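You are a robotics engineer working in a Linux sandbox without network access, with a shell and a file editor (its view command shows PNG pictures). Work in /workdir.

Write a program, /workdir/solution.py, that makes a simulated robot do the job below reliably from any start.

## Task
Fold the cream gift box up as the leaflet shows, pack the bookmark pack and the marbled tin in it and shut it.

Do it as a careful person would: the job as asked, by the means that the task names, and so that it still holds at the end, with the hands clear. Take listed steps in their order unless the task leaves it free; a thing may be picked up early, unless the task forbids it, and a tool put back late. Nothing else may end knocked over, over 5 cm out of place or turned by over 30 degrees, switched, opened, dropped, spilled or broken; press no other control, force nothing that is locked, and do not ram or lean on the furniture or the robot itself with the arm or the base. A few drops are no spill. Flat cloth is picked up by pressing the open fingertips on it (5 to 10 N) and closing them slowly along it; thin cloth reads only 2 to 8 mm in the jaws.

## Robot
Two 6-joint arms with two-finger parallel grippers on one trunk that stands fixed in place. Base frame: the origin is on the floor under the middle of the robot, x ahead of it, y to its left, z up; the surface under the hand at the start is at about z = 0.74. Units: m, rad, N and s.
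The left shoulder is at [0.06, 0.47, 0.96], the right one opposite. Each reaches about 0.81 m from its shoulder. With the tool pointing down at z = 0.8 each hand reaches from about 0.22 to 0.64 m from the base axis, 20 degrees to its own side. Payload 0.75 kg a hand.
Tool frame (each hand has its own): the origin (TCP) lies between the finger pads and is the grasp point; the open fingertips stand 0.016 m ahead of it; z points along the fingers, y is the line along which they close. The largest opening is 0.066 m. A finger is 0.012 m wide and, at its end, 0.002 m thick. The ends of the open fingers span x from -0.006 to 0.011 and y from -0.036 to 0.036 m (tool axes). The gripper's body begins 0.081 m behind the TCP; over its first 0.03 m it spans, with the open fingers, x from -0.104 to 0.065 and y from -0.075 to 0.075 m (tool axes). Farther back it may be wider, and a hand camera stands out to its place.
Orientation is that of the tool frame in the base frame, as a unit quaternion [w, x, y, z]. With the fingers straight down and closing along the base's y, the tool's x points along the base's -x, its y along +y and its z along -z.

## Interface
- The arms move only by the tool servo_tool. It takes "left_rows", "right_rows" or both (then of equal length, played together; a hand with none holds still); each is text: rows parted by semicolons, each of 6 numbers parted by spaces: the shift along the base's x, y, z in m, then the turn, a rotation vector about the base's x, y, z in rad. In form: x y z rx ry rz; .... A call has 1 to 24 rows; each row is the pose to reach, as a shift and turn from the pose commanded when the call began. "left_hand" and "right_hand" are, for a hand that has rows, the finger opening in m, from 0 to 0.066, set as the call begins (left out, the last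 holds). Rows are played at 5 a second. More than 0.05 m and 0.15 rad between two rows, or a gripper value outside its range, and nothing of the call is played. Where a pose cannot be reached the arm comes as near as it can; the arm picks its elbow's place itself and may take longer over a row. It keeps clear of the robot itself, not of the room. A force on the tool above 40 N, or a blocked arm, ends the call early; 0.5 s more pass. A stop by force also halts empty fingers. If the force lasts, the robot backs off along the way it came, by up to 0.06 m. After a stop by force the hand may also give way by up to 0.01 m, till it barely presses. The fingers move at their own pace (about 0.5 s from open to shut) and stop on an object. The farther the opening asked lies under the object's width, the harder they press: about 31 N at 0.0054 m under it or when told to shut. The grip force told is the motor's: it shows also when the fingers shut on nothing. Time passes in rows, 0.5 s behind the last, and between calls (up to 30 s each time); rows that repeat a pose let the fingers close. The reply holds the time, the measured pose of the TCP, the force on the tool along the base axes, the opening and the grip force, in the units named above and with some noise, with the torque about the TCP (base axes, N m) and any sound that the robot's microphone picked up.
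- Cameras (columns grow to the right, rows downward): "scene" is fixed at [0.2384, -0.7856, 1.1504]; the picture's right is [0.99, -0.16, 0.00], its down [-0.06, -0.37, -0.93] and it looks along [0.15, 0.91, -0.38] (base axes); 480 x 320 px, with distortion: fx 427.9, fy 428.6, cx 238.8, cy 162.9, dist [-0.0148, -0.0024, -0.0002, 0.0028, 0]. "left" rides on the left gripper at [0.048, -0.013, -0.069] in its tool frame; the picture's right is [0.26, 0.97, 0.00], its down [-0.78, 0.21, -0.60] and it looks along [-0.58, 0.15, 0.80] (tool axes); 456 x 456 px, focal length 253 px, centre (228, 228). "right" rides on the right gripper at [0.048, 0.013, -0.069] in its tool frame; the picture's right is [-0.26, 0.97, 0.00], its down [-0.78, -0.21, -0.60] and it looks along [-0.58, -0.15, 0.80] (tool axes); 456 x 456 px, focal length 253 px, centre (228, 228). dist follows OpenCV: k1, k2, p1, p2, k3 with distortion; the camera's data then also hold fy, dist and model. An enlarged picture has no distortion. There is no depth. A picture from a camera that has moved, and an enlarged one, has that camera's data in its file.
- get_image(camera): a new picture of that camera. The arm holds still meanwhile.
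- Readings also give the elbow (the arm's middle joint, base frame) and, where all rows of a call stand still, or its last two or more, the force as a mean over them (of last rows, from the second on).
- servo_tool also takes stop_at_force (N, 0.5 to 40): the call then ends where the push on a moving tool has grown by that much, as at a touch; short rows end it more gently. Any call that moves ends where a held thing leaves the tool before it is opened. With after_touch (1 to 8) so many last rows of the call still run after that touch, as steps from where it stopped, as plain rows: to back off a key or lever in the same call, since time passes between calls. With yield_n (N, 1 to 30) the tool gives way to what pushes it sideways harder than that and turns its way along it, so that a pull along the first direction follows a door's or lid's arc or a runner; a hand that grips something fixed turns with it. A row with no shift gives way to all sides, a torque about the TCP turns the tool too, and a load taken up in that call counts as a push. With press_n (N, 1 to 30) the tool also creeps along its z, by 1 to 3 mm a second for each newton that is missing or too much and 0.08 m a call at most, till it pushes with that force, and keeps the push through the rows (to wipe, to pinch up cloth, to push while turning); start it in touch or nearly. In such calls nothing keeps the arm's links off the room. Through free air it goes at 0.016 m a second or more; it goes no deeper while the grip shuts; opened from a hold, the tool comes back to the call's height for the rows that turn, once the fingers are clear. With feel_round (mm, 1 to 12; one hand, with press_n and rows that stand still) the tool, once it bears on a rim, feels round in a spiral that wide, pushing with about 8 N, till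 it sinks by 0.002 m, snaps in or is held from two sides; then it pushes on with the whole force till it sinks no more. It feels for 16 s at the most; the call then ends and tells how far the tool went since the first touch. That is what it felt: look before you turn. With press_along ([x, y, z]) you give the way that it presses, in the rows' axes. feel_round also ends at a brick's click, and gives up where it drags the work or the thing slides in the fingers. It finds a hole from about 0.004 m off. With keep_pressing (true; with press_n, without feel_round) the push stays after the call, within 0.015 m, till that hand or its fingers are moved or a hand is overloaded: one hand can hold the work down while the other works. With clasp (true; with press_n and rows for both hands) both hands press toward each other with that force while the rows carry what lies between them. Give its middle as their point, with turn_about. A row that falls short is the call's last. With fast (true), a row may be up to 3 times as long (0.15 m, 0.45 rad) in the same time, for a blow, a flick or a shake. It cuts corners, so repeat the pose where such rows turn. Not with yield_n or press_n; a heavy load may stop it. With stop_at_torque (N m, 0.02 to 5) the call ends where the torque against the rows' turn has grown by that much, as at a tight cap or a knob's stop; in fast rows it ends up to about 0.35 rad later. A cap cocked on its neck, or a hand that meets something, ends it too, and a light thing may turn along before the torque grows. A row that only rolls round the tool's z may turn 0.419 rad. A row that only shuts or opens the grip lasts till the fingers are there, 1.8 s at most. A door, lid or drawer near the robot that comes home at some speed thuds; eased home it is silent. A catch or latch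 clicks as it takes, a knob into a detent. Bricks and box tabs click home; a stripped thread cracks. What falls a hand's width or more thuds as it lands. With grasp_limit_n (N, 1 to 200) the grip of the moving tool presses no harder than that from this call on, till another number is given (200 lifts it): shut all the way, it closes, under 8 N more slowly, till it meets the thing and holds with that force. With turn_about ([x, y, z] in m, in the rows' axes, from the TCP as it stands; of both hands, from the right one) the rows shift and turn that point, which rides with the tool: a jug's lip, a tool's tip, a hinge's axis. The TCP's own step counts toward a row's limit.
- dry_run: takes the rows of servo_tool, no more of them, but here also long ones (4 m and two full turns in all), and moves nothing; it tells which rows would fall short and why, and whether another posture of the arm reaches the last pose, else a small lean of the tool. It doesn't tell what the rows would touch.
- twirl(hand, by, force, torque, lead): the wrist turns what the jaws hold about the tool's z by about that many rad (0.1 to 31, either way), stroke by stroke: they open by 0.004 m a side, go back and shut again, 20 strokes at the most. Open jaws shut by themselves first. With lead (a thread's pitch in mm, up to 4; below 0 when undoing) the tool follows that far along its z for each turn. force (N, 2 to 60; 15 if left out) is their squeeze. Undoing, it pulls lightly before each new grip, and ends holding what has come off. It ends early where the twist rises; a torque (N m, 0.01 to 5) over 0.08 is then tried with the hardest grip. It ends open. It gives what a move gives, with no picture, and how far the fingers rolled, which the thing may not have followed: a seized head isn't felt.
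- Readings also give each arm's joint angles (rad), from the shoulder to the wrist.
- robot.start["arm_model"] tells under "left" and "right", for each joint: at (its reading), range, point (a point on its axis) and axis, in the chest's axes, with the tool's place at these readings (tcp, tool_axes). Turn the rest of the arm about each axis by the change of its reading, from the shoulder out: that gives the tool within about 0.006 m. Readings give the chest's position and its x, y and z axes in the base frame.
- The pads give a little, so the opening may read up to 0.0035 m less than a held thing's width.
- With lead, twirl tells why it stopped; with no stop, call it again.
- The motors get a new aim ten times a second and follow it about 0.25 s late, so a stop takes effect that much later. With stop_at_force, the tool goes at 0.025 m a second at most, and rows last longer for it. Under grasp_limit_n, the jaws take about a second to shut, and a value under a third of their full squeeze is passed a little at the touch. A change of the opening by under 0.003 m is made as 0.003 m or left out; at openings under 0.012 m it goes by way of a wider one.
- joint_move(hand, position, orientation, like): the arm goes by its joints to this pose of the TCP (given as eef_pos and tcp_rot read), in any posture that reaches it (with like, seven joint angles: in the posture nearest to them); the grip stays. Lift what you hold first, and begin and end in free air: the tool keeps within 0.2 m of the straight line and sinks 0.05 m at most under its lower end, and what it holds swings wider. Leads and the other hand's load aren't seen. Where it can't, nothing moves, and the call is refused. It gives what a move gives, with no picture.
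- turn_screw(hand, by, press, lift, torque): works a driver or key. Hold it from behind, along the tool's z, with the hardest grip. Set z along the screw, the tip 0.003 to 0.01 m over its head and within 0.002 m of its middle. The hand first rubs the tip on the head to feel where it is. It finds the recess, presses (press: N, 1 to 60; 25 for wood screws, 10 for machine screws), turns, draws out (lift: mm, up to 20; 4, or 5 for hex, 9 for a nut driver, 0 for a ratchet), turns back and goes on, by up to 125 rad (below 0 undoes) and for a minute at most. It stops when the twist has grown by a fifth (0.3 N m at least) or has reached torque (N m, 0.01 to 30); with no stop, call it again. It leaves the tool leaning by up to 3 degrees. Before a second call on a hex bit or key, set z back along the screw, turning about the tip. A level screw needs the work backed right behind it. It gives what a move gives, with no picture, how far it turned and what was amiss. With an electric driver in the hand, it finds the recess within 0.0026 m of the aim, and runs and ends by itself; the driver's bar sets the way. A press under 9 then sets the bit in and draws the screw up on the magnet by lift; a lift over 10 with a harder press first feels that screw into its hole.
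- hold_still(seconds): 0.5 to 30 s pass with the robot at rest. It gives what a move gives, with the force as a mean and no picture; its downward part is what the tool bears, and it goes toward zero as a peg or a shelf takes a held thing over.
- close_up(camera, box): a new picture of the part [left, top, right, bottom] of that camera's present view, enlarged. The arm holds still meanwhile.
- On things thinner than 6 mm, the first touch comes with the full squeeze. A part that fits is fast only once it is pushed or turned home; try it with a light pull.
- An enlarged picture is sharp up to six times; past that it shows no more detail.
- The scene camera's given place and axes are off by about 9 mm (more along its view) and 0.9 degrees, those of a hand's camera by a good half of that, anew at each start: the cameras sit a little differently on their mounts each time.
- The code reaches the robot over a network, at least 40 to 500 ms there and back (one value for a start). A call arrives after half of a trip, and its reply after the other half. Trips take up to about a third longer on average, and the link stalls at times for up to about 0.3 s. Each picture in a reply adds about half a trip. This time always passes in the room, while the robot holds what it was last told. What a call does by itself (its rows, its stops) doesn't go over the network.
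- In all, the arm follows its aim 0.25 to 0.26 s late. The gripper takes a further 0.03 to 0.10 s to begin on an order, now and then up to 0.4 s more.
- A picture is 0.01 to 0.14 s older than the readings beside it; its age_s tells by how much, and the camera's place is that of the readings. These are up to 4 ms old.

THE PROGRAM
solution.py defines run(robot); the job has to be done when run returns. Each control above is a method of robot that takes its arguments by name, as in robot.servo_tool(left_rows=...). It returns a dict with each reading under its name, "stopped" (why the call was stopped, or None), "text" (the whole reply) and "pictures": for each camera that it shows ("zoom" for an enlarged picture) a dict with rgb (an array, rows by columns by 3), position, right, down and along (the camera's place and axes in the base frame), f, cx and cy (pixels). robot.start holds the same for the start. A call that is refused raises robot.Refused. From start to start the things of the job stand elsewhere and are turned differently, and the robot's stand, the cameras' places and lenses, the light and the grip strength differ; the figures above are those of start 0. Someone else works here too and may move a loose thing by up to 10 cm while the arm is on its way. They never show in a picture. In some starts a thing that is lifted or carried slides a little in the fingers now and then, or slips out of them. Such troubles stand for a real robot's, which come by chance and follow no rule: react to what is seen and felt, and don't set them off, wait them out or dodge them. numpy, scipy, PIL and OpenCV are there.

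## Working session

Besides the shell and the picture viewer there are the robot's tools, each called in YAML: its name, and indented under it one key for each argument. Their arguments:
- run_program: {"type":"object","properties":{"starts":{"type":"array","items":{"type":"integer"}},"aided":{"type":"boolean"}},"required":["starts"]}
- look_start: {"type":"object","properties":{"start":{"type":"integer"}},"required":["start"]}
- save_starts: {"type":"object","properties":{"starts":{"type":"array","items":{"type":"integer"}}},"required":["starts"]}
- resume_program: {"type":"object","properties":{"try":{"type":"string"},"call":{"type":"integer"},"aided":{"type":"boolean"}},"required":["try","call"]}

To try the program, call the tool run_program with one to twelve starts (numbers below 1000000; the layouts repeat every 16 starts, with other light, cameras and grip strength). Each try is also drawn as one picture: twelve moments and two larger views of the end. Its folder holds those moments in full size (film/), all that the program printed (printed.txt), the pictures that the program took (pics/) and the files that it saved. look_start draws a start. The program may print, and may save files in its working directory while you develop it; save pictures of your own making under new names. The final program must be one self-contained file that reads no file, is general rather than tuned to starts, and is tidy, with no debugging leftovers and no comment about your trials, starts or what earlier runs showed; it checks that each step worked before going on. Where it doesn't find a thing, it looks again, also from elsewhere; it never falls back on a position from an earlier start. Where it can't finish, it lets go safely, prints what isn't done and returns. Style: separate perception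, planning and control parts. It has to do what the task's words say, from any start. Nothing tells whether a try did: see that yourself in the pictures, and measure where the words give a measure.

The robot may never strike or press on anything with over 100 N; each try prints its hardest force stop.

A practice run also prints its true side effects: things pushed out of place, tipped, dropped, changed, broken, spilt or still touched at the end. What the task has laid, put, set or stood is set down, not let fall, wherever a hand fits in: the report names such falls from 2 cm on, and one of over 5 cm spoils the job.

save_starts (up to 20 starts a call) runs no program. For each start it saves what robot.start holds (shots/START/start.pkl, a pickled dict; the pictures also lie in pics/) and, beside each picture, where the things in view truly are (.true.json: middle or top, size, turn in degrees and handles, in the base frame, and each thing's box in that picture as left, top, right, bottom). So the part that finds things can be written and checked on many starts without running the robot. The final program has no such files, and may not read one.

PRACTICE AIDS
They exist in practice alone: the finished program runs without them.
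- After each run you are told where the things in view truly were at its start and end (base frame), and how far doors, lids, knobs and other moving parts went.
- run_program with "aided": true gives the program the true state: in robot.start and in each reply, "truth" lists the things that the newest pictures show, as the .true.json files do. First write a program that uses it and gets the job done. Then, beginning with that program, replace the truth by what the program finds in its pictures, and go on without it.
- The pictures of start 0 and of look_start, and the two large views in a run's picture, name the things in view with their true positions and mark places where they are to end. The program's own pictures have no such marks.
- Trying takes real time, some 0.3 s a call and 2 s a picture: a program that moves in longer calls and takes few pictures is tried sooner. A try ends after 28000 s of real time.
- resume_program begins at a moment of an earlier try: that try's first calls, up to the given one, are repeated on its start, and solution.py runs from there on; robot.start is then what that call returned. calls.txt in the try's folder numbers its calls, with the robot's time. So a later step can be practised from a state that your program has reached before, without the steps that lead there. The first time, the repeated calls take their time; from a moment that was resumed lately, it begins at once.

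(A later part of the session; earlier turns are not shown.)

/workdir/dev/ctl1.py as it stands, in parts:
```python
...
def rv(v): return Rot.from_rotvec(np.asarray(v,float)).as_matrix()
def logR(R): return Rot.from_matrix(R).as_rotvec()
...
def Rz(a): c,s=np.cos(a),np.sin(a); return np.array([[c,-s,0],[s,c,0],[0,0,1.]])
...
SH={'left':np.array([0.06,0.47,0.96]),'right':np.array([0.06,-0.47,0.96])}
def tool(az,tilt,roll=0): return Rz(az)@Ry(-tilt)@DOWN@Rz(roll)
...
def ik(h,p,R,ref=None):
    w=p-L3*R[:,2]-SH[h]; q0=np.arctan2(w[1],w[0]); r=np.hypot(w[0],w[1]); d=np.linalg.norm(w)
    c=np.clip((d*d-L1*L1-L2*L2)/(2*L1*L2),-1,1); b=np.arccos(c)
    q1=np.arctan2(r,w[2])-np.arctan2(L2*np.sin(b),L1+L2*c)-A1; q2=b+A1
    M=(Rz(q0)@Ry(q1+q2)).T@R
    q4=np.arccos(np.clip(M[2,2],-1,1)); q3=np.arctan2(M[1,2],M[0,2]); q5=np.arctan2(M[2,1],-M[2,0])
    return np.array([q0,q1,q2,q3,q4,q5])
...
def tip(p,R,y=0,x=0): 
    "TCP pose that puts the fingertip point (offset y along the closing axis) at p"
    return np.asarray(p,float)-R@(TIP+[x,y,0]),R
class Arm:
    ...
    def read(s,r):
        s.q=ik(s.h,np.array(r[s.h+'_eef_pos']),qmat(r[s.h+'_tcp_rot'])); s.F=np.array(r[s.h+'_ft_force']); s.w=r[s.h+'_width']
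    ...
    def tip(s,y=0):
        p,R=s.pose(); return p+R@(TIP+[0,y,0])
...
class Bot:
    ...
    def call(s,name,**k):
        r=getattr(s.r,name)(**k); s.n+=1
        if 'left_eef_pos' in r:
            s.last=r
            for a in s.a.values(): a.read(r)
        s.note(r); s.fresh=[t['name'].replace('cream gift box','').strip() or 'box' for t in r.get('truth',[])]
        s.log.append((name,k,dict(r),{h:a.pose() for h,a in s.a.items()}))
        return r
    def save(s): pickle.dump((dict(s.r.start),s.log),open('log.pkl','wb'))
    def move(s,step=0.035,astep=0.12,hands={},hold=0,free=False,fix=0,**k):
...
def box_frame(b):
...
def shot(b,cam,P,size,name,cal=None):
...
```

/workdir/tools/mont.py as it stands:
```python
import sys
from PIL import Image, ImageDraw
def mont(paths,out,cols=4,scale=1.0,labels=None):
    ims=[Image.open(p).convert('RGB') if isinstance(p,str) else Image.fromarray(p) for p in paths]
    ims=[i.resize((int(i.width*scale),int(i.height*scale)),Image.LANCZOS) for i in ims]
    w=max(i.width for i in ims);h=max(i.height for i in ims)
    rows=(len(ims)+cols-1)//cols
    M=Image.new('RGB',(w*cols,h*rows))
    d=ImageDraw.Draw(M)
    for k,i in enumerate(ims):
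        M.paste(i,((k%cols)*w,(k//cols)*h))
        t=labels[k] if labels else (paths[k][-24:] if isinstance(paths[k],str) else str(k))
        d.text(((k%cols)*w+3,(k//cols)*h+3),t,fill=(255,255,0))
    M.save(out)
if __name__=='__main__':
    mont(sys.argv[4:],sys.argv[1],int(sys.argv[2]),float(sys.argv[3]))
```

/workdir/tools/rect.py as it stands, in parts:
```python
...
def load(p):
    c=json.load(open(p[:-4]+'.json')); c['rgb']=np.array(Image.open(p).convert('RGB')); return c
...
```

```bash
cd /workdir; ls runs/015_start12/pics; python3 tools/mont.py tmp/m.png 4 0.8 runs/015_start12/pics/00[2-9]*.png runs/015_start2/pics/00[2-9]*.png; cat dev/fit0.py; cat dev/kin0.py
```

```text
000_left.json
000_left.png
000_right.json
000_right.png
000_scene.json
000_scene.png
002_left.json
002_left.png
003_right.json
003_right.png
005_left.json
005_left.png
006_right.json
006_right.png
007_scene.json
007_scene.png
import numpy as np, cv2, pickle, sys
exec(open('/workdir/dev/base0.py').read())
HALF=[(0,-164.3),(32,-164.3),(34,-167.4),(65,-167.4),(67,-164.3),(85,-164.3),(88,-120.4),(88,-113.7),(91.5,-113.7),None,(94,-113.7),(94,-122.2),(125.5,-122.2),(136.4,-103),(136.4,-63.2),(138.7,-63.2),(138.7,63.2),(136.4,63.2),(136.4,98),(126,116.7),(94,116.7),None,(94,120.5),(110,133),(126,165),(126,217),(87,231),(87,236.5),(82,236.5),(70.5,275.7),(0,275.7),None,(32,-61.7),(32,-57),(68.5,-57),(68.5,-61.7),(32,-61.7)]
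def samples(sp=5):
    P=[];N=[];I=[]
    for sg in (1,-1):
        for k,(a,b) in enumerate(zip(HALF,HALF[1:])):
            if a is None or b is None: continue
            a=np.array(a,float);b=np.array(b,float);L=np.linalg.norm(b-a)
            if L<4: continue
            n=max(1,int((L-3)/sp)); t=(b-a)/L; nn=np.array([t[1],-t[0]])
            for j in range(n):
                p=a+t*(1.5+(L-3)*(j+.5)/n)
                P.append([sg*p[0],p[1],0]);N.append([sg*nn[0],nn[1],0]);I.append(k)
    return np.array(P)/1000,np.array(N),np.array(I)
def camRt(c): return np.stack([c['right'],c['down'],c['along']],1).astype(float),np.array(c['position'],float)
def ortho(R): u,_,v=np.linalg.svd(R); return u@v
def project(c,R,t,P):
    d=(P-t)@R
    return np.stack([c['cx']+c['f']*d[:,0]/d[:,2],c['cy']+c['f']*d[:,1]/d[:,2]],1),d[:,2]
def fitcam(c,R,t,P,N,fm,rads=(22,16,10,6,4,3,3)):
    im=c['rgb'].astype(np.float32); g=cv2.GaussianBlur(im[...,0],(0,0),0.7)
    R0,t0=R.copy(),t.copy()
    for rad in rads:
        uv,z=project(c,R,t,P); T=np.cross([0,0,1],N)
        u2,_=project(c,R,t,P+T*1e-3); u3,_=project(c,R,t,P+N*1e-3)
        tt=u2-uv; n=np.stack([tt[:,1],-tt[:,0]],1); n/=np.linalg.norm(n,axis=1)[:,None]; n*=np.sign(((u3-uv)*n).sum(1))[:,None]
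        s=np.arange(-rad-1,rad+1.01,0.5)
        X=(uv[:,None,:]+s[None,:,None]*n[:,None,:]-0.5).astype(np.float32)
        pr=cv2.remap(g,X[...,0],X[...,1],cv2.INTER_LINEAR,borderMode=cv2.BORDER_REPLICATE)
        m=cv2.remap(fm,X[...,0],X[...,1],cv2.INTER_NEAREST,borderValue=1)
        gr=(pr[:,:-2]-pr[:,2:]); gr[(m[:,2:]>0)|(m[:,:-2]>0)]=0
        k=np.argmax(gr*np.exp(-0.5*(s[1:-1]/rad/1.2)**2),1); k=np.clip(k,1,gr.shape[1]-2); ii=np.arange(len(k))
        a,b,cc=gr[ii,k-1],gr[ii,k],gr[ii,k+1]
        off=s[1:-1][k]+0.5*np.clip(0.5*(a-cc)/np.minimum(a-2*b+cc,-1e-3),-1,1)
        ok=(z>0.02)&(b>15)&(a>0)&(cc>0)
        tgt=uv+off[:,None]*n
        for it in range(5):
            uv,_=project(c,R,t,P); r=((uv-tgt)*n).sum(1)
            J=[]
            for j in range(6):
                e=np.zeros(6);e[j]=1e-5
                u,_=project(c,rv(e[3:])@R,t+e[:3],P); J.append(((u-uv)*n).sum(1)/1e-5)
            J=np.array(J).T; w=ok/(1+(r/(rad*0.25))**2)**2
            W=np.diag([1/.02**2]*3+[1/.1**2]*3)*rad**2*.1
            H=J.T@(J*w[:,None])+W
            dx=-np.linalg.solve(H,J.T@(w*r)+W@np.r_[t-t0,logR(R@R0.T)])
            t=t+dx[:3];R=rv(dx[3:])@R
    return R,t,r,ok&(abs(r)<2),np.sqrt(np.diag(np.linalg.inv(H))),tgt
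if __name__=='__main__':
    st,log=pickle.load(open('runs/004_start12/log.pkl','rb'))
    T={t['name']:t for t in log[-1][2]['truth']}
    ctr=np.array([0.387,0.029,0.7428]); yaw=1.7*D
    P,N,I=samples(); Pw=P@Rz(yaw).T+ctr; Nw=N@Rz(yaw).T
    out=[];res=[];ims=[]
    for a,b in zip(log,log[1:]):
        if b[0]=='get_image': b[2].update({k:v for k,v in a[2].items() if k not in b[2]})
    for h in ('left','right'):
        L=[l for l in log if l[0]=='get_image' and l[1]['camera']==h]
        mx=np.max([l[2]['pictures'][h]['rgb'][...,0] for l in L],0)
        fm=cv2.dilate((cv2.GaussianBlur(mx,(0,0),1)<95).astype(np.uint8),np.ones((7,7)))
        for l in L:
            c=l[2]['pictures'][h]; R0,t0=camRt(c); R0=ortho(R0)
            R,t,r,ok,sd,tgt=fitcam(c,R0,t0,Pw,Nw,fm)
            p=np.array(l[2][h+'_eef_pos']); Rt=qmat(l[2][h+'_tcp_rot'])
            dR=R@R0.T; ptrue=t+dR@(p-t0)
            print(h,ok.sum(),'%.2f'%r[ok].std(),'dp',np.round((ptrue-p)*1e3,1),'drot',np.round(logR(dR)/D,1),'tool',np.round(Rt.T@logR(dR)/D,1),'sd',np.round(sd[:3]*1e3,1),np.round(Rt.T@(t0-p)*1e3,1))
            out.append((h,l[2][h+'_joint angles'],p,Rt,R0,t0,R,t,sd,l[2][h+'_ft_force']))
            im=c['rgb'].copy(); uv,z=project(c,R,t,Pw)
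            for u,o in zip(uv[z>0],ok[z>0]): cv2.circle(im,tuple(np.clip(u,-999,999).astype(int).tolist()),1,(0,255,0) if o else (255,0,0),-1)
            ims.append(im)
    pickle.dump((st['arm_model'],out),open('tmp/cal12.pkl','wb'))
    sys.path.insert(0,'tools'); from mont import mont; mont(ims,'tmp/m.png',6,0.6)
exec(open('/workdir/dev/base0.py').read())
from scipy.optimize import least_squares
J=[0,1,3,4,5,6]
def fk(m,q):
    R=np.eye(3);t=np.zeros(3);ax=[];pt=[]
    for k,j in enumerate(J):
        a=np.array(m['axis'][j]);a/=np.linalg.norm(a);p=np.array(m['point'][j])+[0,0,.96]
        ax.append(R@a);pt.append(R@p+t)
        Q=rv(a*(q[k]-m['at'][j])); t=t+R@(p-Q@p); R=R@Q
    return R@(np.array(m['tcp'])+[0,0,.96])+t,R@np.array(m['tool_axes']).T,np.array(ax),np.array(pt)
if __name__=='__main__':
  am,out=pickle.load(open('tmp/cal12.pkl','rb'))
  for h in am:
    m=am[h]; p,R,ax,pt=fk(m,np.zeros(6)); print(h,p,R,ax,pt,sep='\n')
    O=[o for o in out if o[0]==h]
    for o in O[:4]:
        p,R,_,_=fk(m,np.array(o[1])[J]); print((p-o[2])*1e3,logR(R@o[3].T)/D)
    for mode in (0,1):
      def res(x):
        r=[]
        for o in O:
            q=np.array(o[1])[J]; p,R,ax,pt=fk(m,q)
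            tau=np.array([np.cross((p*.35+pt[4]*.65 if j<3 else p*.5+pt[4]*.5)-pt[j],[0,0,-1])@ax[j] for j in range(6)])
            p2,R2,_,_=fk(m,q+x[:6]+(np.r_[0,x[12],x[13],x[14],x[14],0]*tau if mode else 0))
            Rc=R.T@o[4]; tc=o[3].T@(o[5]-o[2])
            Rp=R2@rv(x[9:12])@o[3].T@o[4]; tp=(p2-p+o[2])+R2@(tc+x[6:9])
            tcp=lambda R_,t_: t_-R_@o[4].T@(o[5]-o[2])
            r.append(np.r_[(tcp(Rp,tp)-tcp(o[6],o[7]))*1e3,logR(Rp@o[6].T)/D*3])
        return np.r_[np.ravel(r),x[:6]/.04,x[6:9]/.004,x[9:12]/.008,x[12:]/.3]
      s=least_squares(res,np.zeros(15)); r=s.fun[:72].reshape(-1,6)
      print('dq',s.x[:6]/D,'cam',s.x[6:9]*1e3,s.x[9:12]/D,s.x[12:],'rms',r.std(0)/[1,1,1,3,3,3])
```

View /workdir/start0/pics/000_scene.png

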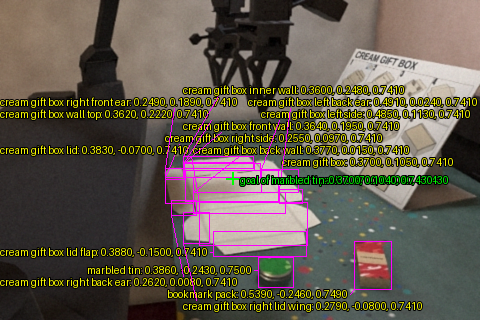

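```bash
cd /workdir; python3 tools/mont.py tmp/m.png 4 0.75 runs/015_start12/pics/00[2-6]*.png runs/015_start2/pics/00[2-6]*.png runs/015_start10/pics/00[2-6]*.png runs/015_start15/pics/00[2-6]*.png
```

```text
(no output)
```

View /workdir/tmp/m.png

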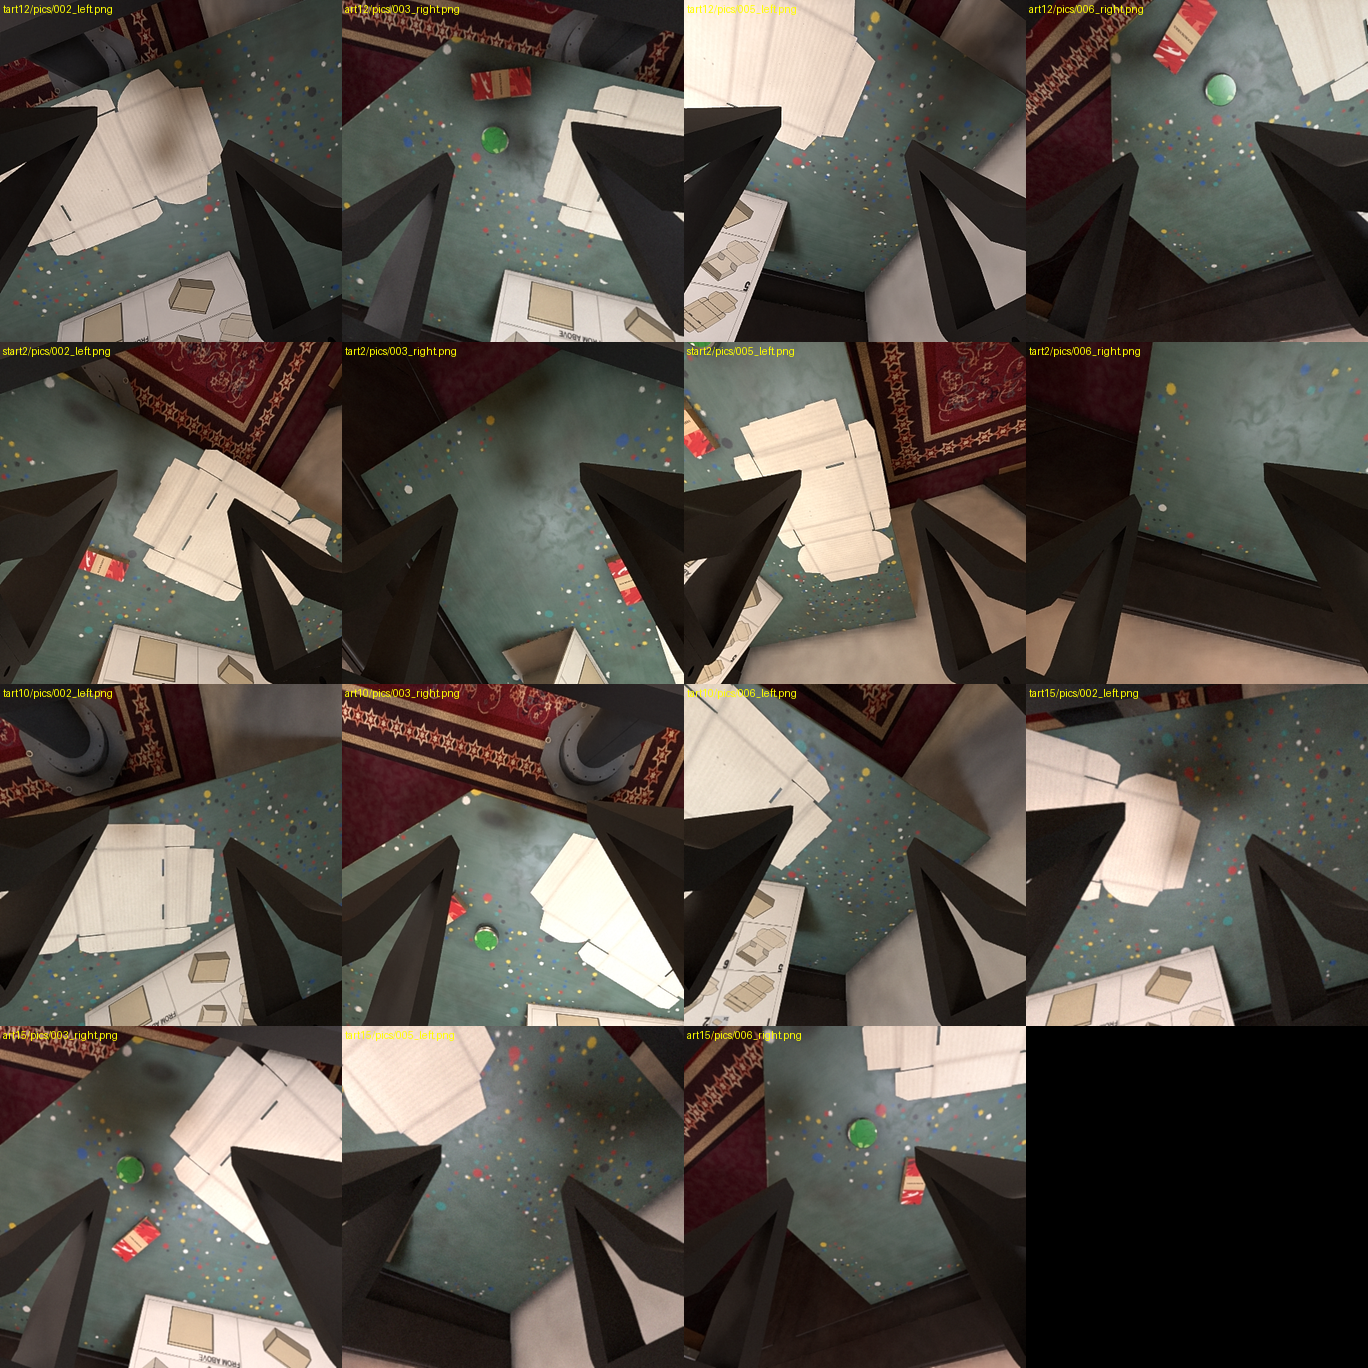

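```bash
cd /workdir; cat > dev/prim.py <<'EOF'
Z=np.array([0,0,1.])
def setup12(b):
    b.a['left'].dq=np.array([0.8745,0.3423,-0.5602,-1.666,1.2834,4.716])*D
    b.a['right'].dq=np.array([0.3089,-0.0764,0.0818,-0.076,-0.795,3.1295])*D
def frame(b):
    b.C,b.Y=box_frame(b)
def W(b,x,y,z): return b.C+b.Y@np.array([x,y,z])/1000
def loc(b,p): return np.round(b.Y.T@(p-b.C)*1000,1)
def down(yv): return np.stack([np.cross(yv,-Z),yv,-Z],1)
def say(b,tag,h,only=None):
    w=b.a[h].w; T=b.T
    ang=' '.join('%s=%.0f%s'%(''.join(x[0] for x in n.split()) if n!='lid flap' else 'flap',t['now'],'' if n in b.fresh else '?') for n,t in sorted(T.items()) if 'now' in t and abs(t['now'])>1.5)
    C,Y=box_frame(b); d=loc(b,C)
    snd=[l for l in b.last['text'].split('\n') if 'sound' in l.lower() or 'click' in l.lower()]
    print(b.n,tag,loc(b,b.a[h].tip(w/2)),loc(b,b.a[h].tip(-w/2)),'w%.1f'%(w*1e3),'F%.0f'%b.last[h+'_finger_force'],ang,'| d',d[:2],'%.1f'%(logR(Y@b.Y.T)[2]/D),'t%.0f'%T['box']['tilt'],*snd)
def opening(a,L,hh,phi):
    c,s=np.cos(phi),np.sin(phi); dv=hh+a*s
    return a*c+np.sqrt(max(L*L-dv*dv,0))
def claw(b,h,H,e,L,th0,a,phi,F,lean,s,dep=-7,squeeze=None,hold=0,name=''):
    frame(b); Hw=W(b,H[0],H[1],0); ew=b.Y@np.array([e[0],e[1],0.]); k=np.cross(ew,Z)
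    R=lambda f: rv(k*f*D)@rv(ew*lean*D)@down(s*ew)
    A=lambda z,f,w: tip(Hw-ew*a/1000+Z*(z+5*abs(np.sin(lean*D)))/1000,R(f),-s*w/2000)
    f0=-2.5 if th0<5 else 0; hh=L*np.sin(th0*D)
    b.move(**{h:A(hh+25,f0,66)},hands={h:0.066},free=True)
    b.move(**{h:A(8,f0,66)},step=0.02)
    b.move(**{h:A(dep,f0,66)},step=0.005); say(b,name+' down',h)
    w0=a+L*np.cos(th0*D)
    b.move(**{h:A(dep,f0,w0)},hands={h:0.0},hold=3,grasp_limit_n=F); say(b,'  close',h)
    w0=b.a[h].w*1000; a2=w0-L*np.cos(th0*D)
    fs=np.linspace(0,phi,int(phi/4)+1)[1:]
    b.move(**{h:[A(dep,f,opening(a2,L,hh,f*D)) for f in fs]}); say(b,'  roll',h)
    if squeeze:
        b.move(**{h:A(dep+3,phi,squeeze[1])},hands={h:0.0},hold=4,grasp_limit_n=squeeze[0]); say(b,'  squeeze',h)
    if hold: b.call('hold_still',seconds=hold); say(b,'  hold',h)
    b.move(**{h:A(3,phi,b.a[h].w*1000)})
    b.move(**{h:[A(5,phi,66)]*2+[A(L+10,phi,66)]},hands={h:0.066}); say(b,'  open',h)
    b.move(**{h:A(L+25,0,66)},free=True)
EOF
cat > dev/e7.py <<'EOF'
def run(robot):
    b=Bot(robot); setup12(b)
    b.call('get_image',camera='scene')
    try:
        frame(b)
        b.move(right=tip(W(b,0,-260,150),tool(90*D,20*D)),free=True)
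        for nm,sx,lean in (('left side',-1,15),('right side',1,-15)):
            for st in range(4):
                th=b.T[nm]['now']; a=min(61-47.2*np.cos(th*D),24)
                last=th>28
                claw(b,'left',(sx*91.5,25),(sx,0),47.2,th,a,40,14,lean,sx,squeeze=(22,20) if last else None,hold=4 if last else 0,name=nm)
                if last: break
        shot(b,'scene',W(b,0,0,20),0.2,'end')
    finally: b.save()
EOF
cat > tools/mk.sh <<'EOF'
#!/bin/bash
cd /workdir; cat dev/ctl1.py dev/prim.py "$@" > solution.py; python3 -m py_compile solution.py
EOF
chmod +x tools/mk.sh; tools/mk.sh dev/e7.py
python3 - <<'EOF'
exec(open('/workdir/dev/ctl1.py').read()); exec(open('/workdir/dev/prim.py').read())
for sx,lean in ((-1,15),(1,-15)):
  ew=np.array([sx,0,0.]);k=np.cross(ew,Z)
  for s in (1,-1):
    for f in (0,40):
        R=rv(k*f*D)@rv(ew*lean*D)@down(s*ew); p,R=tip(np.array([.387+sx*.077,.054,.74]),R,-s*.03)
        print(sx,s,f,R[:,2],R[:,0],np.linalg.norm(p-L3*R[:,2]-SH['left']),ik('left',p,R))
EOF
```

```text
-1 1 0 [ 0.     -0.2588 -0.9659] [ 0.     -0.9659  0.2588] 0.4201440888894817 [-1.0194  0.6094  1.805  -0.2767  0.5193 -2.3638]
-1 1 40 [-0.6209 -0.2588 -0.7399] [ 0.1664 -0.9659  0.1983] 0.5096294158987325 [-0.7814  0.8913  1.3387 -0.696   1.3193 -2.125 ]
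-1 -1 0 [ 0.     -0.2588 -0.9659] [ 0.      0.9659 -0.2588] 0.42422859989268724 [-1.0254  0.6153  1.7862 -0.2685  0.5307  0.7631]
-1 -1 40 [-0.6209 -0.2588 -0.7399] [-0.1664  0.9659 -0.1983] 0.5135368730813783 [-0.787   0.9006  1.3146 -0.6962  1.3278  1.0033]
1 1 0 [ 0.     -0.2588 -0.9659] [ 0.      0.9659 -0.2588] 0.5656199297822785 [-0.696   1.0313  0.929  -0.2347  1.0236  0.9815]
1 1 40 [ 0.6209 -0.2588 -0.7399] [ 0.1664  0.9659 -0.1983] 0.4676501590386426 [-0.8918  0.7806  1.574   1.2498  0.3447 -0.3412]
1 -1 0 [ 0.     -0.2588 -0.9659] [ 0.     -0.9659  0.2588] 0.5625629346382258 [-0.6894  1.0201  0.9566 -0.2382  1.0091 -2.1486]
1 -1 40 [ 0.6209 -0.2588 -0.7399] [-0.1664 -0.9659  0.1983] 0.46452849675848007 [-0.8839  0.7754  1.5901  1.2801  0.336   2.7742]
```

run_program:
  starts: [12]
  aided: true

```text
start 12: the program ran to its end; ended at 106 s after 69 calls; force stops 2, the hardest at 42 N; side effects: none; picture: runs/016_start12/film.png
truly, at the start (base frame, m): cream gift box middle [0.387, 0.029, 0.741], turned 2.0 degrees; bookmark pack middle [0.295, -0.261, 0.749], turned -161.0 degrees; cream gift box inside top [0.387, 0.031, 0.743], turned 2.0 degrees; marbled tin middle [0.39, -0.251, 0.75], turned 44.0 degrees; cream gift box back wall middle [0.384, 0.119, 0.741], turned to -0.0 degrees (shut 90.0, open 0.0); cream gift box left back ear middle [0.269, 0.115, 0.741], turned to 0.0 degrees (shut 90.0, open 0.0); cream gift box left side middle [0.272, 0.026, 0.741], turned to 0.0 degrees (shut 90.0, open 0.0); cream gift box lid middle [0.382, 0.204, 0.741], turned to -0.0 degrees (shut 90.0, open 0.0); cream gift box left lid wing middle [0.277, 0.204, 0.741], turned to 0.0 degrees (shut 90.0, open 0.0); cream gift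 box front wall middle [0.389, -0.061, 0.741], turned to -0.0 degrees (shut 90.0, open 0.0); cream gift box right back ear middle [0.499, 0.122, 0.741], turned to 0.0 degrees (shut 90.0, open 0.0); cream gift box left front ear middle [0.274, -0.067, 0.741], turned to -0.0 degrees (shut 90.0, open 0.0); cream gift box right side middle [0.502, 0.032, 0.741], turned to 0.0 degrees (shut 90.0, open 0.0); cream gift box inner wall middle [0.391, -0.115, 0.741], turned to 0.0 degrees (shut 90.0, open 0.0); cream gift box wall top middle [0.39, -0.088, 0.741], turned to -0.0 degrees (shut 90.0, open 0.0); cream gift box right lid wing middle [0.486, 0.21, 0.741], turned to 0.0 degrees (shut 90.0, open 0.0)
truly, at the end (base frame, m): cream gift box middle [0.341, 0.022, 0.742], turned 6.0 degrees; bookmark pack middle [0.295, -0.261, 0.749], turned -161.0 degrees; cream gift box inside top [0.341, 0.024, 0.743], turned 6.0 degrees; marbled tin middle [0.39, -0.251, 0.75], turned 44.0 degrees; cream gift box right side middle [0.456, 0.034, 0.742], turned to 0.2 degrees (shut 90.0, open 0.0); cream gift box right back ear middle [0.446, 0.123, 0.742], turned to 1.1 degrees (shut 90.0, open 0.0); cream gift box right front ear middle [0.465, -0.058, 0.742], turned to 0.6 degrees (shut 90.0, open 0.0); cream gift box back wall middle [0.332, 0.112, 0.742], turned to 0.0 degrees (shut 90.0, open 0.0); cream gift box right lid wing middle [0.427, 0.21, 0.742], turned to 0.2 degrees (shut 90.0, open 0.0); cream gift box front wall middle [0.351, -0.068, 0.742], turned to 0.4 degrees (shut 90.0, open 0.0); cream gift box inner wall middle [0.356, -0.121, 0.742], turned to -0.0 degrees (shut 90.0, open 0.0); cream gift box wall top middle [0.354, -0.095, 0.742], turned to -0.0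 degrees (shut 90.0, open 0.0); cream gift box lid middle [0.323, 0.196, 0.742], turned to -0.0 degrees (shut 90.0, open 0.0); cream gift box left side middle [0.244, 0.012, 0.764], turned to 74.9 degrees (shut 90.0, open 0.0); cream gift box left back ear middle [0.235, 0.101, 0.764], turned to 0.1 degrees (shut 90.0, open 0.0); cream gift box left front ear middle [0.254, -0.08, 0.764], turned to -0.0 degrees (shut 90.0, open 0.0)
truly, parts that move: cream gift box back wall turns from 90 (shut) to 0 (open) degrees: -0 at the start, -0 to 0.2 on the way, 0 at the end; cream gift box left back ear turns from 90 (shut) to 0 (open) degrees: 0 at the start, 0 to 0.1 on the way, 0.1 at the end; cream gift box left side turns from 90 (shut) to 0 (open) degrees: 0 at the start, 0 to 130.5 on the way, 74.9 at the end; cream gift box lid turns from 90 (shut) to 0 (open) degrees: -0 at the start, -0.2 to -0 on the way, -0 at the end; cream gift box left lid wing turns from 90 (shut) to 0 (open) degrees: 0 at the start, 0 to 0.1 on the way, 0.1 at the end; cream gift box front wall turns from 90 (shut) to 0 (open) degrees: -0 at the start, -0 to 0.5 on the way, 0.4 at the end; cream gift box right back ear turns from 90 (shut) to 0 (open) degrees: 0 at the start, 0 to 1.6 on the way, 1.1 at the end; cream gift box left front ear turns from 90 (shut) to 0 (open) degrees: -0 at the start, -0 to -0 on the way, -0 at the end
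roached as far as the arm can: row 2 (row 2: joint 2 at its end (1 is at the shoulder); short by 0.006 m and 0.0 rad)']
39 right side down [133.1  32.4   7.2] [67.7 31.7 11.1] w65.5 F0 ls=76 | d [0. 0.] -0.0 t0
STOP None ['left hand out of reach, approached as far as the arm can: row 1 (row 1: joint 2 at its end (1 is at the shoulder); short by 0.02 m and 0.017 rad)']
40   close [122.6  33.5   3.4] [80.6 33.1  5.8] w42.1 F0 ls=76 | d [-3.5  0. ] 0.1 t0
41   roll [93.1 25.8  4.3] [93.1 25.8  4.3] w0.0 F22 ls=76 | d [-1.6 -6. ] -0.3 t0
43   open [123.9  25.7  91.8] [73.2 26.2 50.3] w65.5 F0 ls=75 | d [-19.3  -5.1] -0.7 t0
STOP None ['left hand out of reach, approached as far as the arm can: row 1 (row 1: joint 2 at its end (1 is at the shoulder); short by 0.01 m and 0.017 rad)']
STOP None ['left hand out of reach, approached as far as the arm can: row 3 (row 3: joint 2 at its end (1 is at the shoulder); short by 0.007 m and 0.017 rad)']
47 right side down [143.9  18.4   2.9] [79.2 18.5  4.3] w64.7 F0 ls=75 | d [ 6.  -4.5] -0.3 t0
STOP None ['left hand out of reach, approached as far as the arm can: row 1 (row 1: joint 2 at its end (1 is at the shoulder); short by 0.009 m and 0.035 rad)']
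48   close [133.6  24.    3.4] [99.3 23.9  3.9] w34.3 F5 ls=75 | d [-3.5 -1.1] 0.7 t0
49   roll [87.2 31.1  4.3] [87.2 31.1  4.3] w0.0 F0 ls=75 | d [-17.4   4.4] 1.7 t0
51   open [117.1  34.8  72.9] [64.8 35.7 32.8] w65.9 F0 ls=75 | d [-33.3   9. ] 2.4 t0
STOP stopped in row 4 (left hand): the force on the tool passed its limit at 42 N (the readings are from after the stop); the commanded pose is now the measured one []
55 right side down [137.4  31.    0.6] [72.6 28.1  5.4] w65.1 F0 ls=75 | d [-2.5  0.2] 0.1 t0
56   close [139.4  18.2   2.8] [96.1 18.   3.6] w43.3 F5 ls=75 | d [ 0.9 -6.2] -0.7 t0
57   roll [92.4 32.9  3.8] [92.4 32.9  3.8] w0.0 F8 ls=75 | d [-7.3  0.2] 0.8 t0
59   open [129.4  23.9 103.2] [79.  24.8 60.6] w65.9 F0 ls=75 | d [-17.    1.5] 1.5 t0
STOP stopped in row 4 (left hand): the force on the tool passed its limit at 40 N (the readings are from after the stop); the commanded pose is now the measured one []
63 right side down [145.6  26.6   0.9] [79.8 25.   4. ] w65.9 F0 ls=75 | d [0. 0.] 0.0 t0
64   close [140.4  26.2   0.9] [85.9 24.7  3.3] w54.6 F11 ls=75 | d [ 2.  -0.5] 0.1 t0
65   roll [95.5 32.3  7.7] [91.9 32.3  4.7] w4.7 F0 ls=75 | d [-1.   2.1] 0.9 t0
67   open [128.   27.6 103.5] [77.6 27.  61.7] w65.5 F0 ls=75 | d [-18.8   2.8] 0.1 t0
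calls 69
```

```bash
cd /workdir; head -32 runs/016_start12/printed.txt | cut -c1-260; python3 - <<'EOF'
import pickle
st=pickle.load(open('/workdir/shots/12/start.pkl','rb'))
for h in ('left',): print(st['arm_model'][h])
EOF
```

```text
5 left side down [-79.2  23.6   3.5] [-145.1   24.5    0.6] w65.9 F0  | d [ 0.5 -1. ] 0.2 t0
6   close [-81.2  19.9   3.5] [-139.2   20.5    1.1] w58.1 F13  | d [-1.2 -4.2] 0.5 t0
7   roll [-95.   25.    7.6] [-108.3   25.1   19. ] w17.5 F0 ls=5 | d [-5.6 -1.9] -0.1 t0
9   open [-83.   25.   60.3] [-132.6   25.2  103. ] w65.5 F0 ls=5 | d [-2.1 -4.3] 0.1 t0
13 left side down [-79.6  23.8   3.6] [-145.4   25.     0.7] w65.9 F0 ls=5 | d [ 0.8 -1. ] 0.1 t0
14   close [-82.9  19.    3.5] [-139.1   20.     1. ] w56.2 F12 ls=5 | d [-0.6 -4.6] 1.0 t0
15   roll [-90.9  18.5   6.7] [-121.6   19.3   33.3] w40.6 F10 ls=48 | d [ 2.8 -5.2] 1.3 t0
17   open [-79.8  27.1  59.4] [-129.6   27.3  101.9] w65.5 F0 ls=20 | d [16.1 -2.4] 0.8 t0
21 left side down [-74.9  22.3   3.5] [-140.    22.     3.2] w65.1 F0 ls=20 | d [ 1.9 -2.8] 0.3 t0
22   close [-80.3  19.6   3.9] [-132.6   20.7    3.7] w52.3 F10 ls=21 | d [ 2.2 -3.3] 0.7 t0
23   roll [-87.6  19.8   7.1] [-116.    20.6   32. ] w37.8 F10 ls=65 | d [ 4.5 -4. ] 1.1 t0
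25   open [-78.2  28.3  57.8] [-128.1   28.2  101. ] w65.9 F0 ls=32 | d [13.3 -1.2] 0.6 t0
29 left side down [-70.9  22.3   3.3] [-136.    22.2    3.1] w65.1 F0 ls=32 | d [ 1.6 -2.1] 0.3 t0
30   close [-75.6  19.9   3.7] [-125.1   20.6    3.6] w49.5 F5 ls=39 | d [ 1.4 -3.2] 0.5 t0
31   roll [-86.   25.8   6.4] [-94.6  25.9  13.7] w11.3 F4 ls=113 | d [0.9 0.6] -0.0 t0
32   squeeze [-84.   25.3   6.1] [-85.5  25.3   7.4] w2.0 F20 ls=130 | d [ 1.3 -0.4] -0.2 t0
33   hold [-83.8  25.3   6.1] [-85.3  25.3   7.4] w2.0 F20 ls=130 | d [ 1.3 -0.4] -0.2 t0
35   open [-73.6  28.2  57.3] [-123.1   28.   100.2] w65.5 F0 ls=76 | d [15.5 -3.7] -0.5 t0
STOP None ['left hand out of reach, approached as far as the arm can: row 7 (row 7: joint 2 at its end (1 is at the shoulder); short by 0.004 m and 0.0 rad)']
STOP None ['left hand out of reach, approached as far as the arm can: row 1 (row 1: joint 2 at its end (1 is at the shoulder); short by 0.019 m and 0.017 rad)']
STOP None ['left hand out of reach, approached as far as the arm can: row 2 (row 2: joint 2 at its end (1 is at the shoulder); short by 0.006 m and 0.0 rad)']
39 right side down [133.1  32.4   7.2] [67.7 31.7 11.1] w65.5 F0 ls=76 | d [0. 0.] -0.0 t0
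STOP None ['left hand out of reach, approached as far as the arm can: row 1 (row 1: joint 2 at its end (1 is at the shoulder); short by 0.02 m and 0.017 rad)']
40   close [122.6  33.5   3.4] [80.6 33.1  5.8] w42.1 F0 ls=76 | d [-3.5  0. ] 0.1 t0
41   roll [93.1 25.8  4.3] [93.1 25.8  4.3] w0.0 F22 ls=76 | d [-1.6 -6. ] -0.3 t0
43   open [123.9  25.7  91.8] [73.2 26.2 50.3] w65.5 F0 ls=75 | d [-19.3  -5.1] -0.7 t0
STOP None ['left hand out of reach, approached as far as the arm can: row 1 (row 1: joint 2 at its end (1 is at the shoulder); short by 0.01 m and 0.017 rad)']
STOP None ['left hand out of reach, approached as far as the arm can: row 3 (row 3: joint 2 at its end (1 is at the shoulder); short by 0.007 m and 0.017 rad)']
47 right side down [143.9  18.4   2.9] [79.2 18.5  4.3] w64.7 F0 ls=75 | d [ 6.  -4.5] -0.3 t0
STOP None ['left hand out of reach, approached as far as the arm can: row 1 (row 1: joint 2 at its end (1 is at the shoulder); short by 0.009 m and 0.035 rad)']
48   close [133.6  24.    3.4] [99.3 23.9  3.9] w34.3 F5 ls=75 | d [-3.5 -1.1] 0.7 t0
49   roll [87.2 31.1  4.3] [87.2 31.1  4.3] w0.0 F0 ls=75 | d [-17.4   4.4] 1.7 t0
{'at': [0.94265, 0.4592, 0.0, 1.03638, 0.00052, 1.6633, 0.93654], 'range': [[-3.05433, 3.05433], [-1.81514, 1.22173], [0.0, 0.0], [0.03491, 3.10669], [-3.05433, 3.05433], [-1.8326, 2.19911], [-3.05433, 3.05433]], 'point': [[0.06, 0.47, -0.0481], [0.06, 0.47, 0.0], [0.06, 0.47, 0.0], [0.1695, 0.3192, 0.2425], [0.2867, 0.1579, 0.2576], [0.3453, 0.0772, 0.2651], [0.3442, 0.0786, 0.1604]], 'axis': [[0.0, 0.0, -1.0], [0.8091, 0.5877, 0.0], [0.0, 0.0, 0.0], [0.8091, 0.5877, 0.0], [-0.586, 0.8068, -0.0752], [0.8091, 0.5876, -0.0006], [0.0106, -0.0136, 0.9999]], 'slides': [False, False, False, False, False, False, False], 'tcp': [0.3433,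 0.0799, 0.0654], 'tool_axes': [[-0.9999, 0.0053, 0.0098], [0.0054, 0.9999, 0.0135], [-0.0098, 0.0136, -0.9999]]}
```

View /workdir/runs/016_start12/film.png

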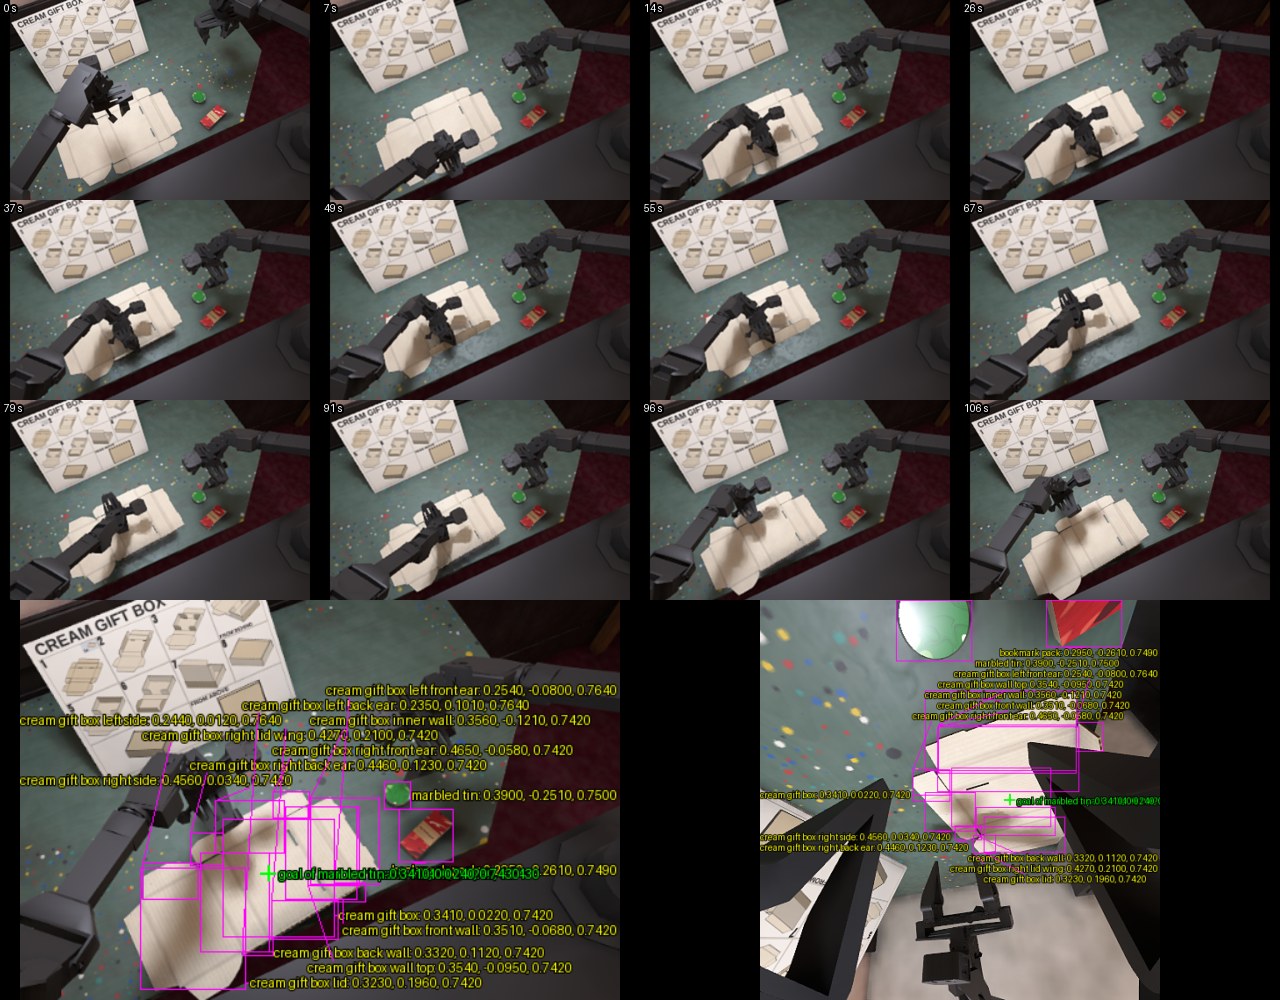

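```bash
cd /workdir; python3 - <<'EOF'
s=open('dev/prim.py').read()
i=s.index('def claw(')
s=s[:i]+'''def claw(b,h,H,e,L,th0,a,phi,F,lean,s,dep=-7,squeeze=None,hold=0,name='',shift=(0,0)):
    frame(b); Hw=W(b,H[0],H[1],0); ew=b.Y@np.array([e[0],e[1],0.]); k=np.cross(ew,Z)
    R=lambda f: rv(k*f*D)@rv(ew*lean*D)@down(s*ew)
    A=lambda z,f,w,a=a: tip(Hw-ew*a/1000+Z*(z+5*abs(np.sin(lean*D)))/1000,R(f),-s*w/2000)
    f0=-2.5 if th0<5 else 0; hh=L*np.sin(th0*D)
    b.move(**{h:A(hh+15,f0,66)},hands={h:0.066},free=True)
    b.move(**{h:[A(8,f0,66),A(2,f0,66),A(-3,f0,66),A(dep,f0,66)]},step=0.02)
    w0=a+L*np.cos(th0*D)
    b.move(**{h:A(dep,f0,w0)},hands={h:0.0},hold=3,grasp_limit_n=F); say(b,name+' close',h)
    w0=b.a[h].w*1000; a2=w0-L*np.cos(th0*D)
    fs=np.linspace(0,phi,int(phi/5)+1)[1:]
    b.move(**{h:[A(dep,f,opening(a2,L,hh,f*D)) for f in fs]}); say(b,'  roll',h)
    if squeeze:
        b.move(**{h:A(dep+5,squeeze[1],2,4)},hands={h:0.0},hold=4,grasp_limit_n=squeeze[0]); say(b,'  squeeze',h)
    if hold: b.call('hold_still',seconds=hold)
    w=b.a[h].w*1000
    if w<15:
        b.move(**{h:A(3,-5,w,2)}); say(b,'  back',h)
        b.move(**{h:[A(5,-5,w,2)]*2+[A(L+20,-5,w,-4)]},hands={h:0.03})
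    else:
        b.move(**{h:A(0,phi*.45,w)}); say(b,'  back',h)
        b.move(**{h:[A(8,phi*.45,w)]*2+[A(L*.6+15,0,w)]},hands={h:min(0.066,w/1000+.016)})
    say(b,'  open',h)
def drag(b,h,grip,C2,yaw2,R0):
    frame(b); g=np.array([grip[0],grip[1],0])/1000
    P=lambda C,Y,z: tip(C+Y@g+Z*z/1000,Y@b.Y.T@R0)
    b.move(**{h:P(b.C,b.Y,60)},hands={h:0.066},free=True)
    b.move(**{h:[P(b.C,b.Y,10),P(b.C,b.Y,3),P(b.C,b.Y,-2)]})
    C2=np.array([C2[0],C2[1],.74]); Y2=Rz(yaw2*D)
    b.move(**{h:P(C2,Y2,-2)},step=0.015,astep=.06)
    b.move(**{h:[P(C2,Y2,10),P(C2,Y2,70)]}); say(b,'drag',h)
'''
open('dev/prim.py','w').write(s)
EOF
cat > dev/e7.py <<'EOF'
def run(robot):
    b=Bot(robot); setup12(b)
    b.call('get_image',camera='scene')
    try:
        frame(b)
        b.move(right=tip(W(b,0,-260,150),tool(90*D,20*D)),free=True)
        drag(b,'left',(0,40),(0.365,0.04),0,b.Y@down(np.array([1.,0,0])))
        for nm,sx,lean in (('right side',1,-8),('left side',-1,0)):
            for st in range(5):
                th=b.T[nm]['now']; a=min(61-47.2*np.cos(th*D),24)
                last=th>25
                claw(b,'left',(sx*91.5,40),(sx,0),47.2,th,a,40,14,lean,sx,squeeze=(22,46) if last else None,hold=4 if last else 0,name=nm)
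                if last: break
    finally: b.save()
EOF
tools/mk.sh dev/e7.py
```

```text
(no output)
```

run_program:
  starts: [12]
  aided: true

```text
start 12: the program ran to its end; ended at 103 s after 66 calls; force stops 1, the hardest at 54 N; side effects: none; picture: runs/017_start12/film.png
truly, at the start (base frame, m): cream gift box middle [0.387, 0.029, 0.741], turned 2.0 degrees; bookmark pack middle [0.295, -0.261, 0.749], turned -161.0 degrees; cream gift box inside top [0.387, 0.031, 0.743], turned 2.0 degrees; marbled tin middle [0.39, -0.251, 0.75], turned 44.0 degrees; cream gift box back wall middle [0.384, 0.119, 0.741], turned to -0.0 degrees (shut 90.0, open 0.0); cream gift box left back ear middle [0.269, 0.115, 0.741], turned to 0.0 degrees (shut 90.0, open 0.0); cream gift box left side middle [0.272, 0.026, 0.741], turned to 0.0 degrees (shut 90.0, open 0.0); cream gift box lid middle [0.382, 0.204, 0.741], turned to -0.0 degrees (shut 90.0, open 0.0); cream gift box left lid wing middle [0.277, 0.204, 0.741], turned to 0.0 degrees (shut 90.0, open 0.0); cream gift box front wall middle [0.389, -0.061, 0.741], turned to -0.0 degrees (shut 90.0, open 0.0); cream gift box right back ear middle [0.499, 0.122, 0.741], turned to 0.0 degrees (shut 90.0, open 0.0); cream gift box left front ear middle [0.274, -0.067, 0.741], turned to -0.0 degrees (shut 90.0, open 0.0); cream gift box right side middle [0.502, 0.032, 0.741], turned to 0.0 degrees (shut 90.0, open 0.0); cream gift box inner wall middle [0.391, -0.115, 0.741], turned to 0.0 degrees (shut 90.0, open 0.0); cream gift box wall top middle [0.39, -0.088, 0.741], turned to -0.0 degrees (shut 90.0, open 0.0); cream gift box right lid wing middle [0.486, 0.21, 0.741],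 turned to 0.0 degrees (shut 90.0, open 0.0)
truly, at the end (base frame, m): cream gift box middle [0.307, 0.024, 0.741], turned 2.0 degrees; bookmark pack middle [0.295, -0.261, 0.749], turned -161.0 degrees; cream gift box inside top [0.307, 0.026, 0.743], turned 2.0 degrees; marbled tin middle [0.39, -0.251, 0.75], turned 44.0 degrees; cream gift box left side middle [0.192, 0.02, 0.742], turned to 0.0 degrees (shut 90.0, open 0.0); cream gift box left back ear middle [0.189, 0.11, 0.742], turned to 0.2 degrees (shut 90.0, open 0.0); cream gift box back wall middle [0.304, 0.114, 0.741], turned to 0.0 degrees (shut 90.0, open 0.0); cream gift box left front ear middle [0.195, -0.072, 0.741], turned to -0.1 degrees (shut 90.0, open 0.0); cream gift box left lid wing middle [0.196, 0.199, 0.742], turned to 0.0 degrees (shut 90.0, open 0.0); cream gift box front wall middle [0.31, -0.066, 0.742], turned to 0.2 degrees (shut 90.0, open 0.0); cream gift box lid middle [0.301, 0.199, 0.742], turned to 0.1 degrees (shut 90.0, open 0.0); cream gift box wall top middle [0.311, -0.093, 0.742], turned to 0.0 degrees (shut 90.0, open 0.0); cream gift box inner wall middle [0.312, -0.119, 0.742], turned to -0.0 degrees (shut 90.0, open 0.0); cream gift box right side middle [0.422, 0.028, 0.742], turned to 0.2 degrees (shut 90.0, open 0.0); cream gift box right back ear middle [0.419, 0.118, 0.742], turned to 0.2 degrees (shut 90.0, open 0.0); cream gift box right front ear middle [0.425, -0.064, 0.742], turned to 0.2 degrees (shut 90.0, open 0.0)
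truly, parts that move: cream gift box back wall turns from 90 (shut) to 0 (open) degrees: -0 at the start, -0 to 0.1 on the way, 0 at the end; cream gift box left back ear turns from 90 (shut) to 0 (open) degrees: 0 at the start, 0 to 0.2 on the way, 0.2 at the end; cream gift box left side turns from 90 (shut) to 0 (open) degrees: 0 at the start, 0 to 0.1 on the way, 0 at the end; cream gift box lid turns from 90 (shut) to 0 (open) degrees: -0 at the start, -0.1 to 0.1 on the way, 0.1 at the end; cream gift box left lid wing turns from 90 (shut) to 0 (open) degrees: 0 at the start, 0 to 0 on the way, 0 at the end; cream gift box front wall turns from 90 (shut) to 0 (open) degrees: -0 at the start, -0 to 0.2 on the way, 0.2 at the end; cream gift box right back ear turns from 90 (shut) to 0 (open) degrees: 0 at the start, 0 to 0.4 on the way, 0.2 at the end; cream gift box left front ear turns from 90 (shut) to 0 (open) degrees: -0 at the start, -0.1 to -0 on the way, -0.1 at the end
m can: row 1 (row 1: the arm would meet the robot's body; short by 0.025 m and 0.035 rad)"]
STOP None ["left hand out of reach, approached as far as the arm can: row 1 (row 1: the arm would meet the robot's body; short by 0.037 m and 0.035 rad)"]
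51 left side close [-68.4  40.5  71.2] [-110.4   41.3   68.1] w42.1 F0  | d [0. 0.] 0.0 t0
STOP None ["left hand out of reach, approached as far as the arm can: row 1 (row 1: the arm would meet the robot's body; short by 0.008 m and 0.017 rad)"]
52   roll [-83.2  37.6  52.8] [-101.1   37.8   52.1] w17.9 F0  | d [0. 0.] 0.0 t0
53   back [-84.7  39.1   2.5] [-84.7  39.1   2.5] w0.0 F18  | d [ 0.2 -0.2] 0.2 t0
54   open [-70.1  41.   37.6] [-104.    41.1   37.8] w33.9 F0  | d [ 6.3 -3.2] 0.8 t0
STOP stopped in row 2 (left hand): the arm was blocked (arm near the robot's body); the commanded pose is now the measured one ["left hand out of reach, approached as far as the arm can: row 1 (row 1: the arm would meet the robot's body; short by 0.021 m and 0.017 rad)"]
57 left side close [-60.5  41.4   6.9] [-99.9  42.1   4.7] w39.4 F0  | d [0. 0.] 0.0 t0
58   roll [-101.5   39.4    6.4] [-101.5   39.4    6.4] w0.0 F17  | d [-19.1  -1.8] -0.0 t0
59   back [-92.5  39.5   5.3] [-92.5  39.5   5.3] w0.0 F17  | d [-17.5  -1.4] 0.1 t0
60   open [-88.8  38.8  66. ] [-118.8   39.1   65. ] w30.0 F0  | d [-17.5  -1.4] 0.1 t0
STOP None ["left hand out of reach, approached as far as the arm can: row 1 (row 1: the arm would meet the robot's body; short by 0.011 m and 0.017 rad)"]
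STOP stopped in row 5 (left hand): the force on the tool passed its limit at 54 N (the readings are from after the stop) (hand on the robot's body); the commanded pose is now the measured one []
STOP None ["left hand out of reach, approached as far as the arm can: row 1 (row 1: the arm would meet the robot's body; short by 0.044 m and 0.07 rad)"]
63 left side close [-43.2  35.1  47.1] [-93.3  33.5  43.5] w50.3 F0  | d [0. 0.] 0.0 t0
STOP None ["left hand out of reach, approached as far as the arm can: row 1 (row 1: the arm would meet the robot's body; short by 0.033 m and 0.105 rad)"]
64   roll [-51.4  34.6  46.5] [-85.6  33.8  44.1] w34.3 F0  | d [0. 0.] 0.0 t0
65   back [-94.   38.9   4.8] [-94.   38.9   4.8] w0.0 F16  | d [0. 0.] 0.0 t0
STOP stopped in row 3 (left hand): the arm was blocked (arm near the robot's body); the commanded pose is now the measured one []
66   open [-68.8  37.6   4. ] [-116.3   37.7   19.4] w49.9 F0  | d [ 5.8 -1.6] -1.0 t0
calls 66
```

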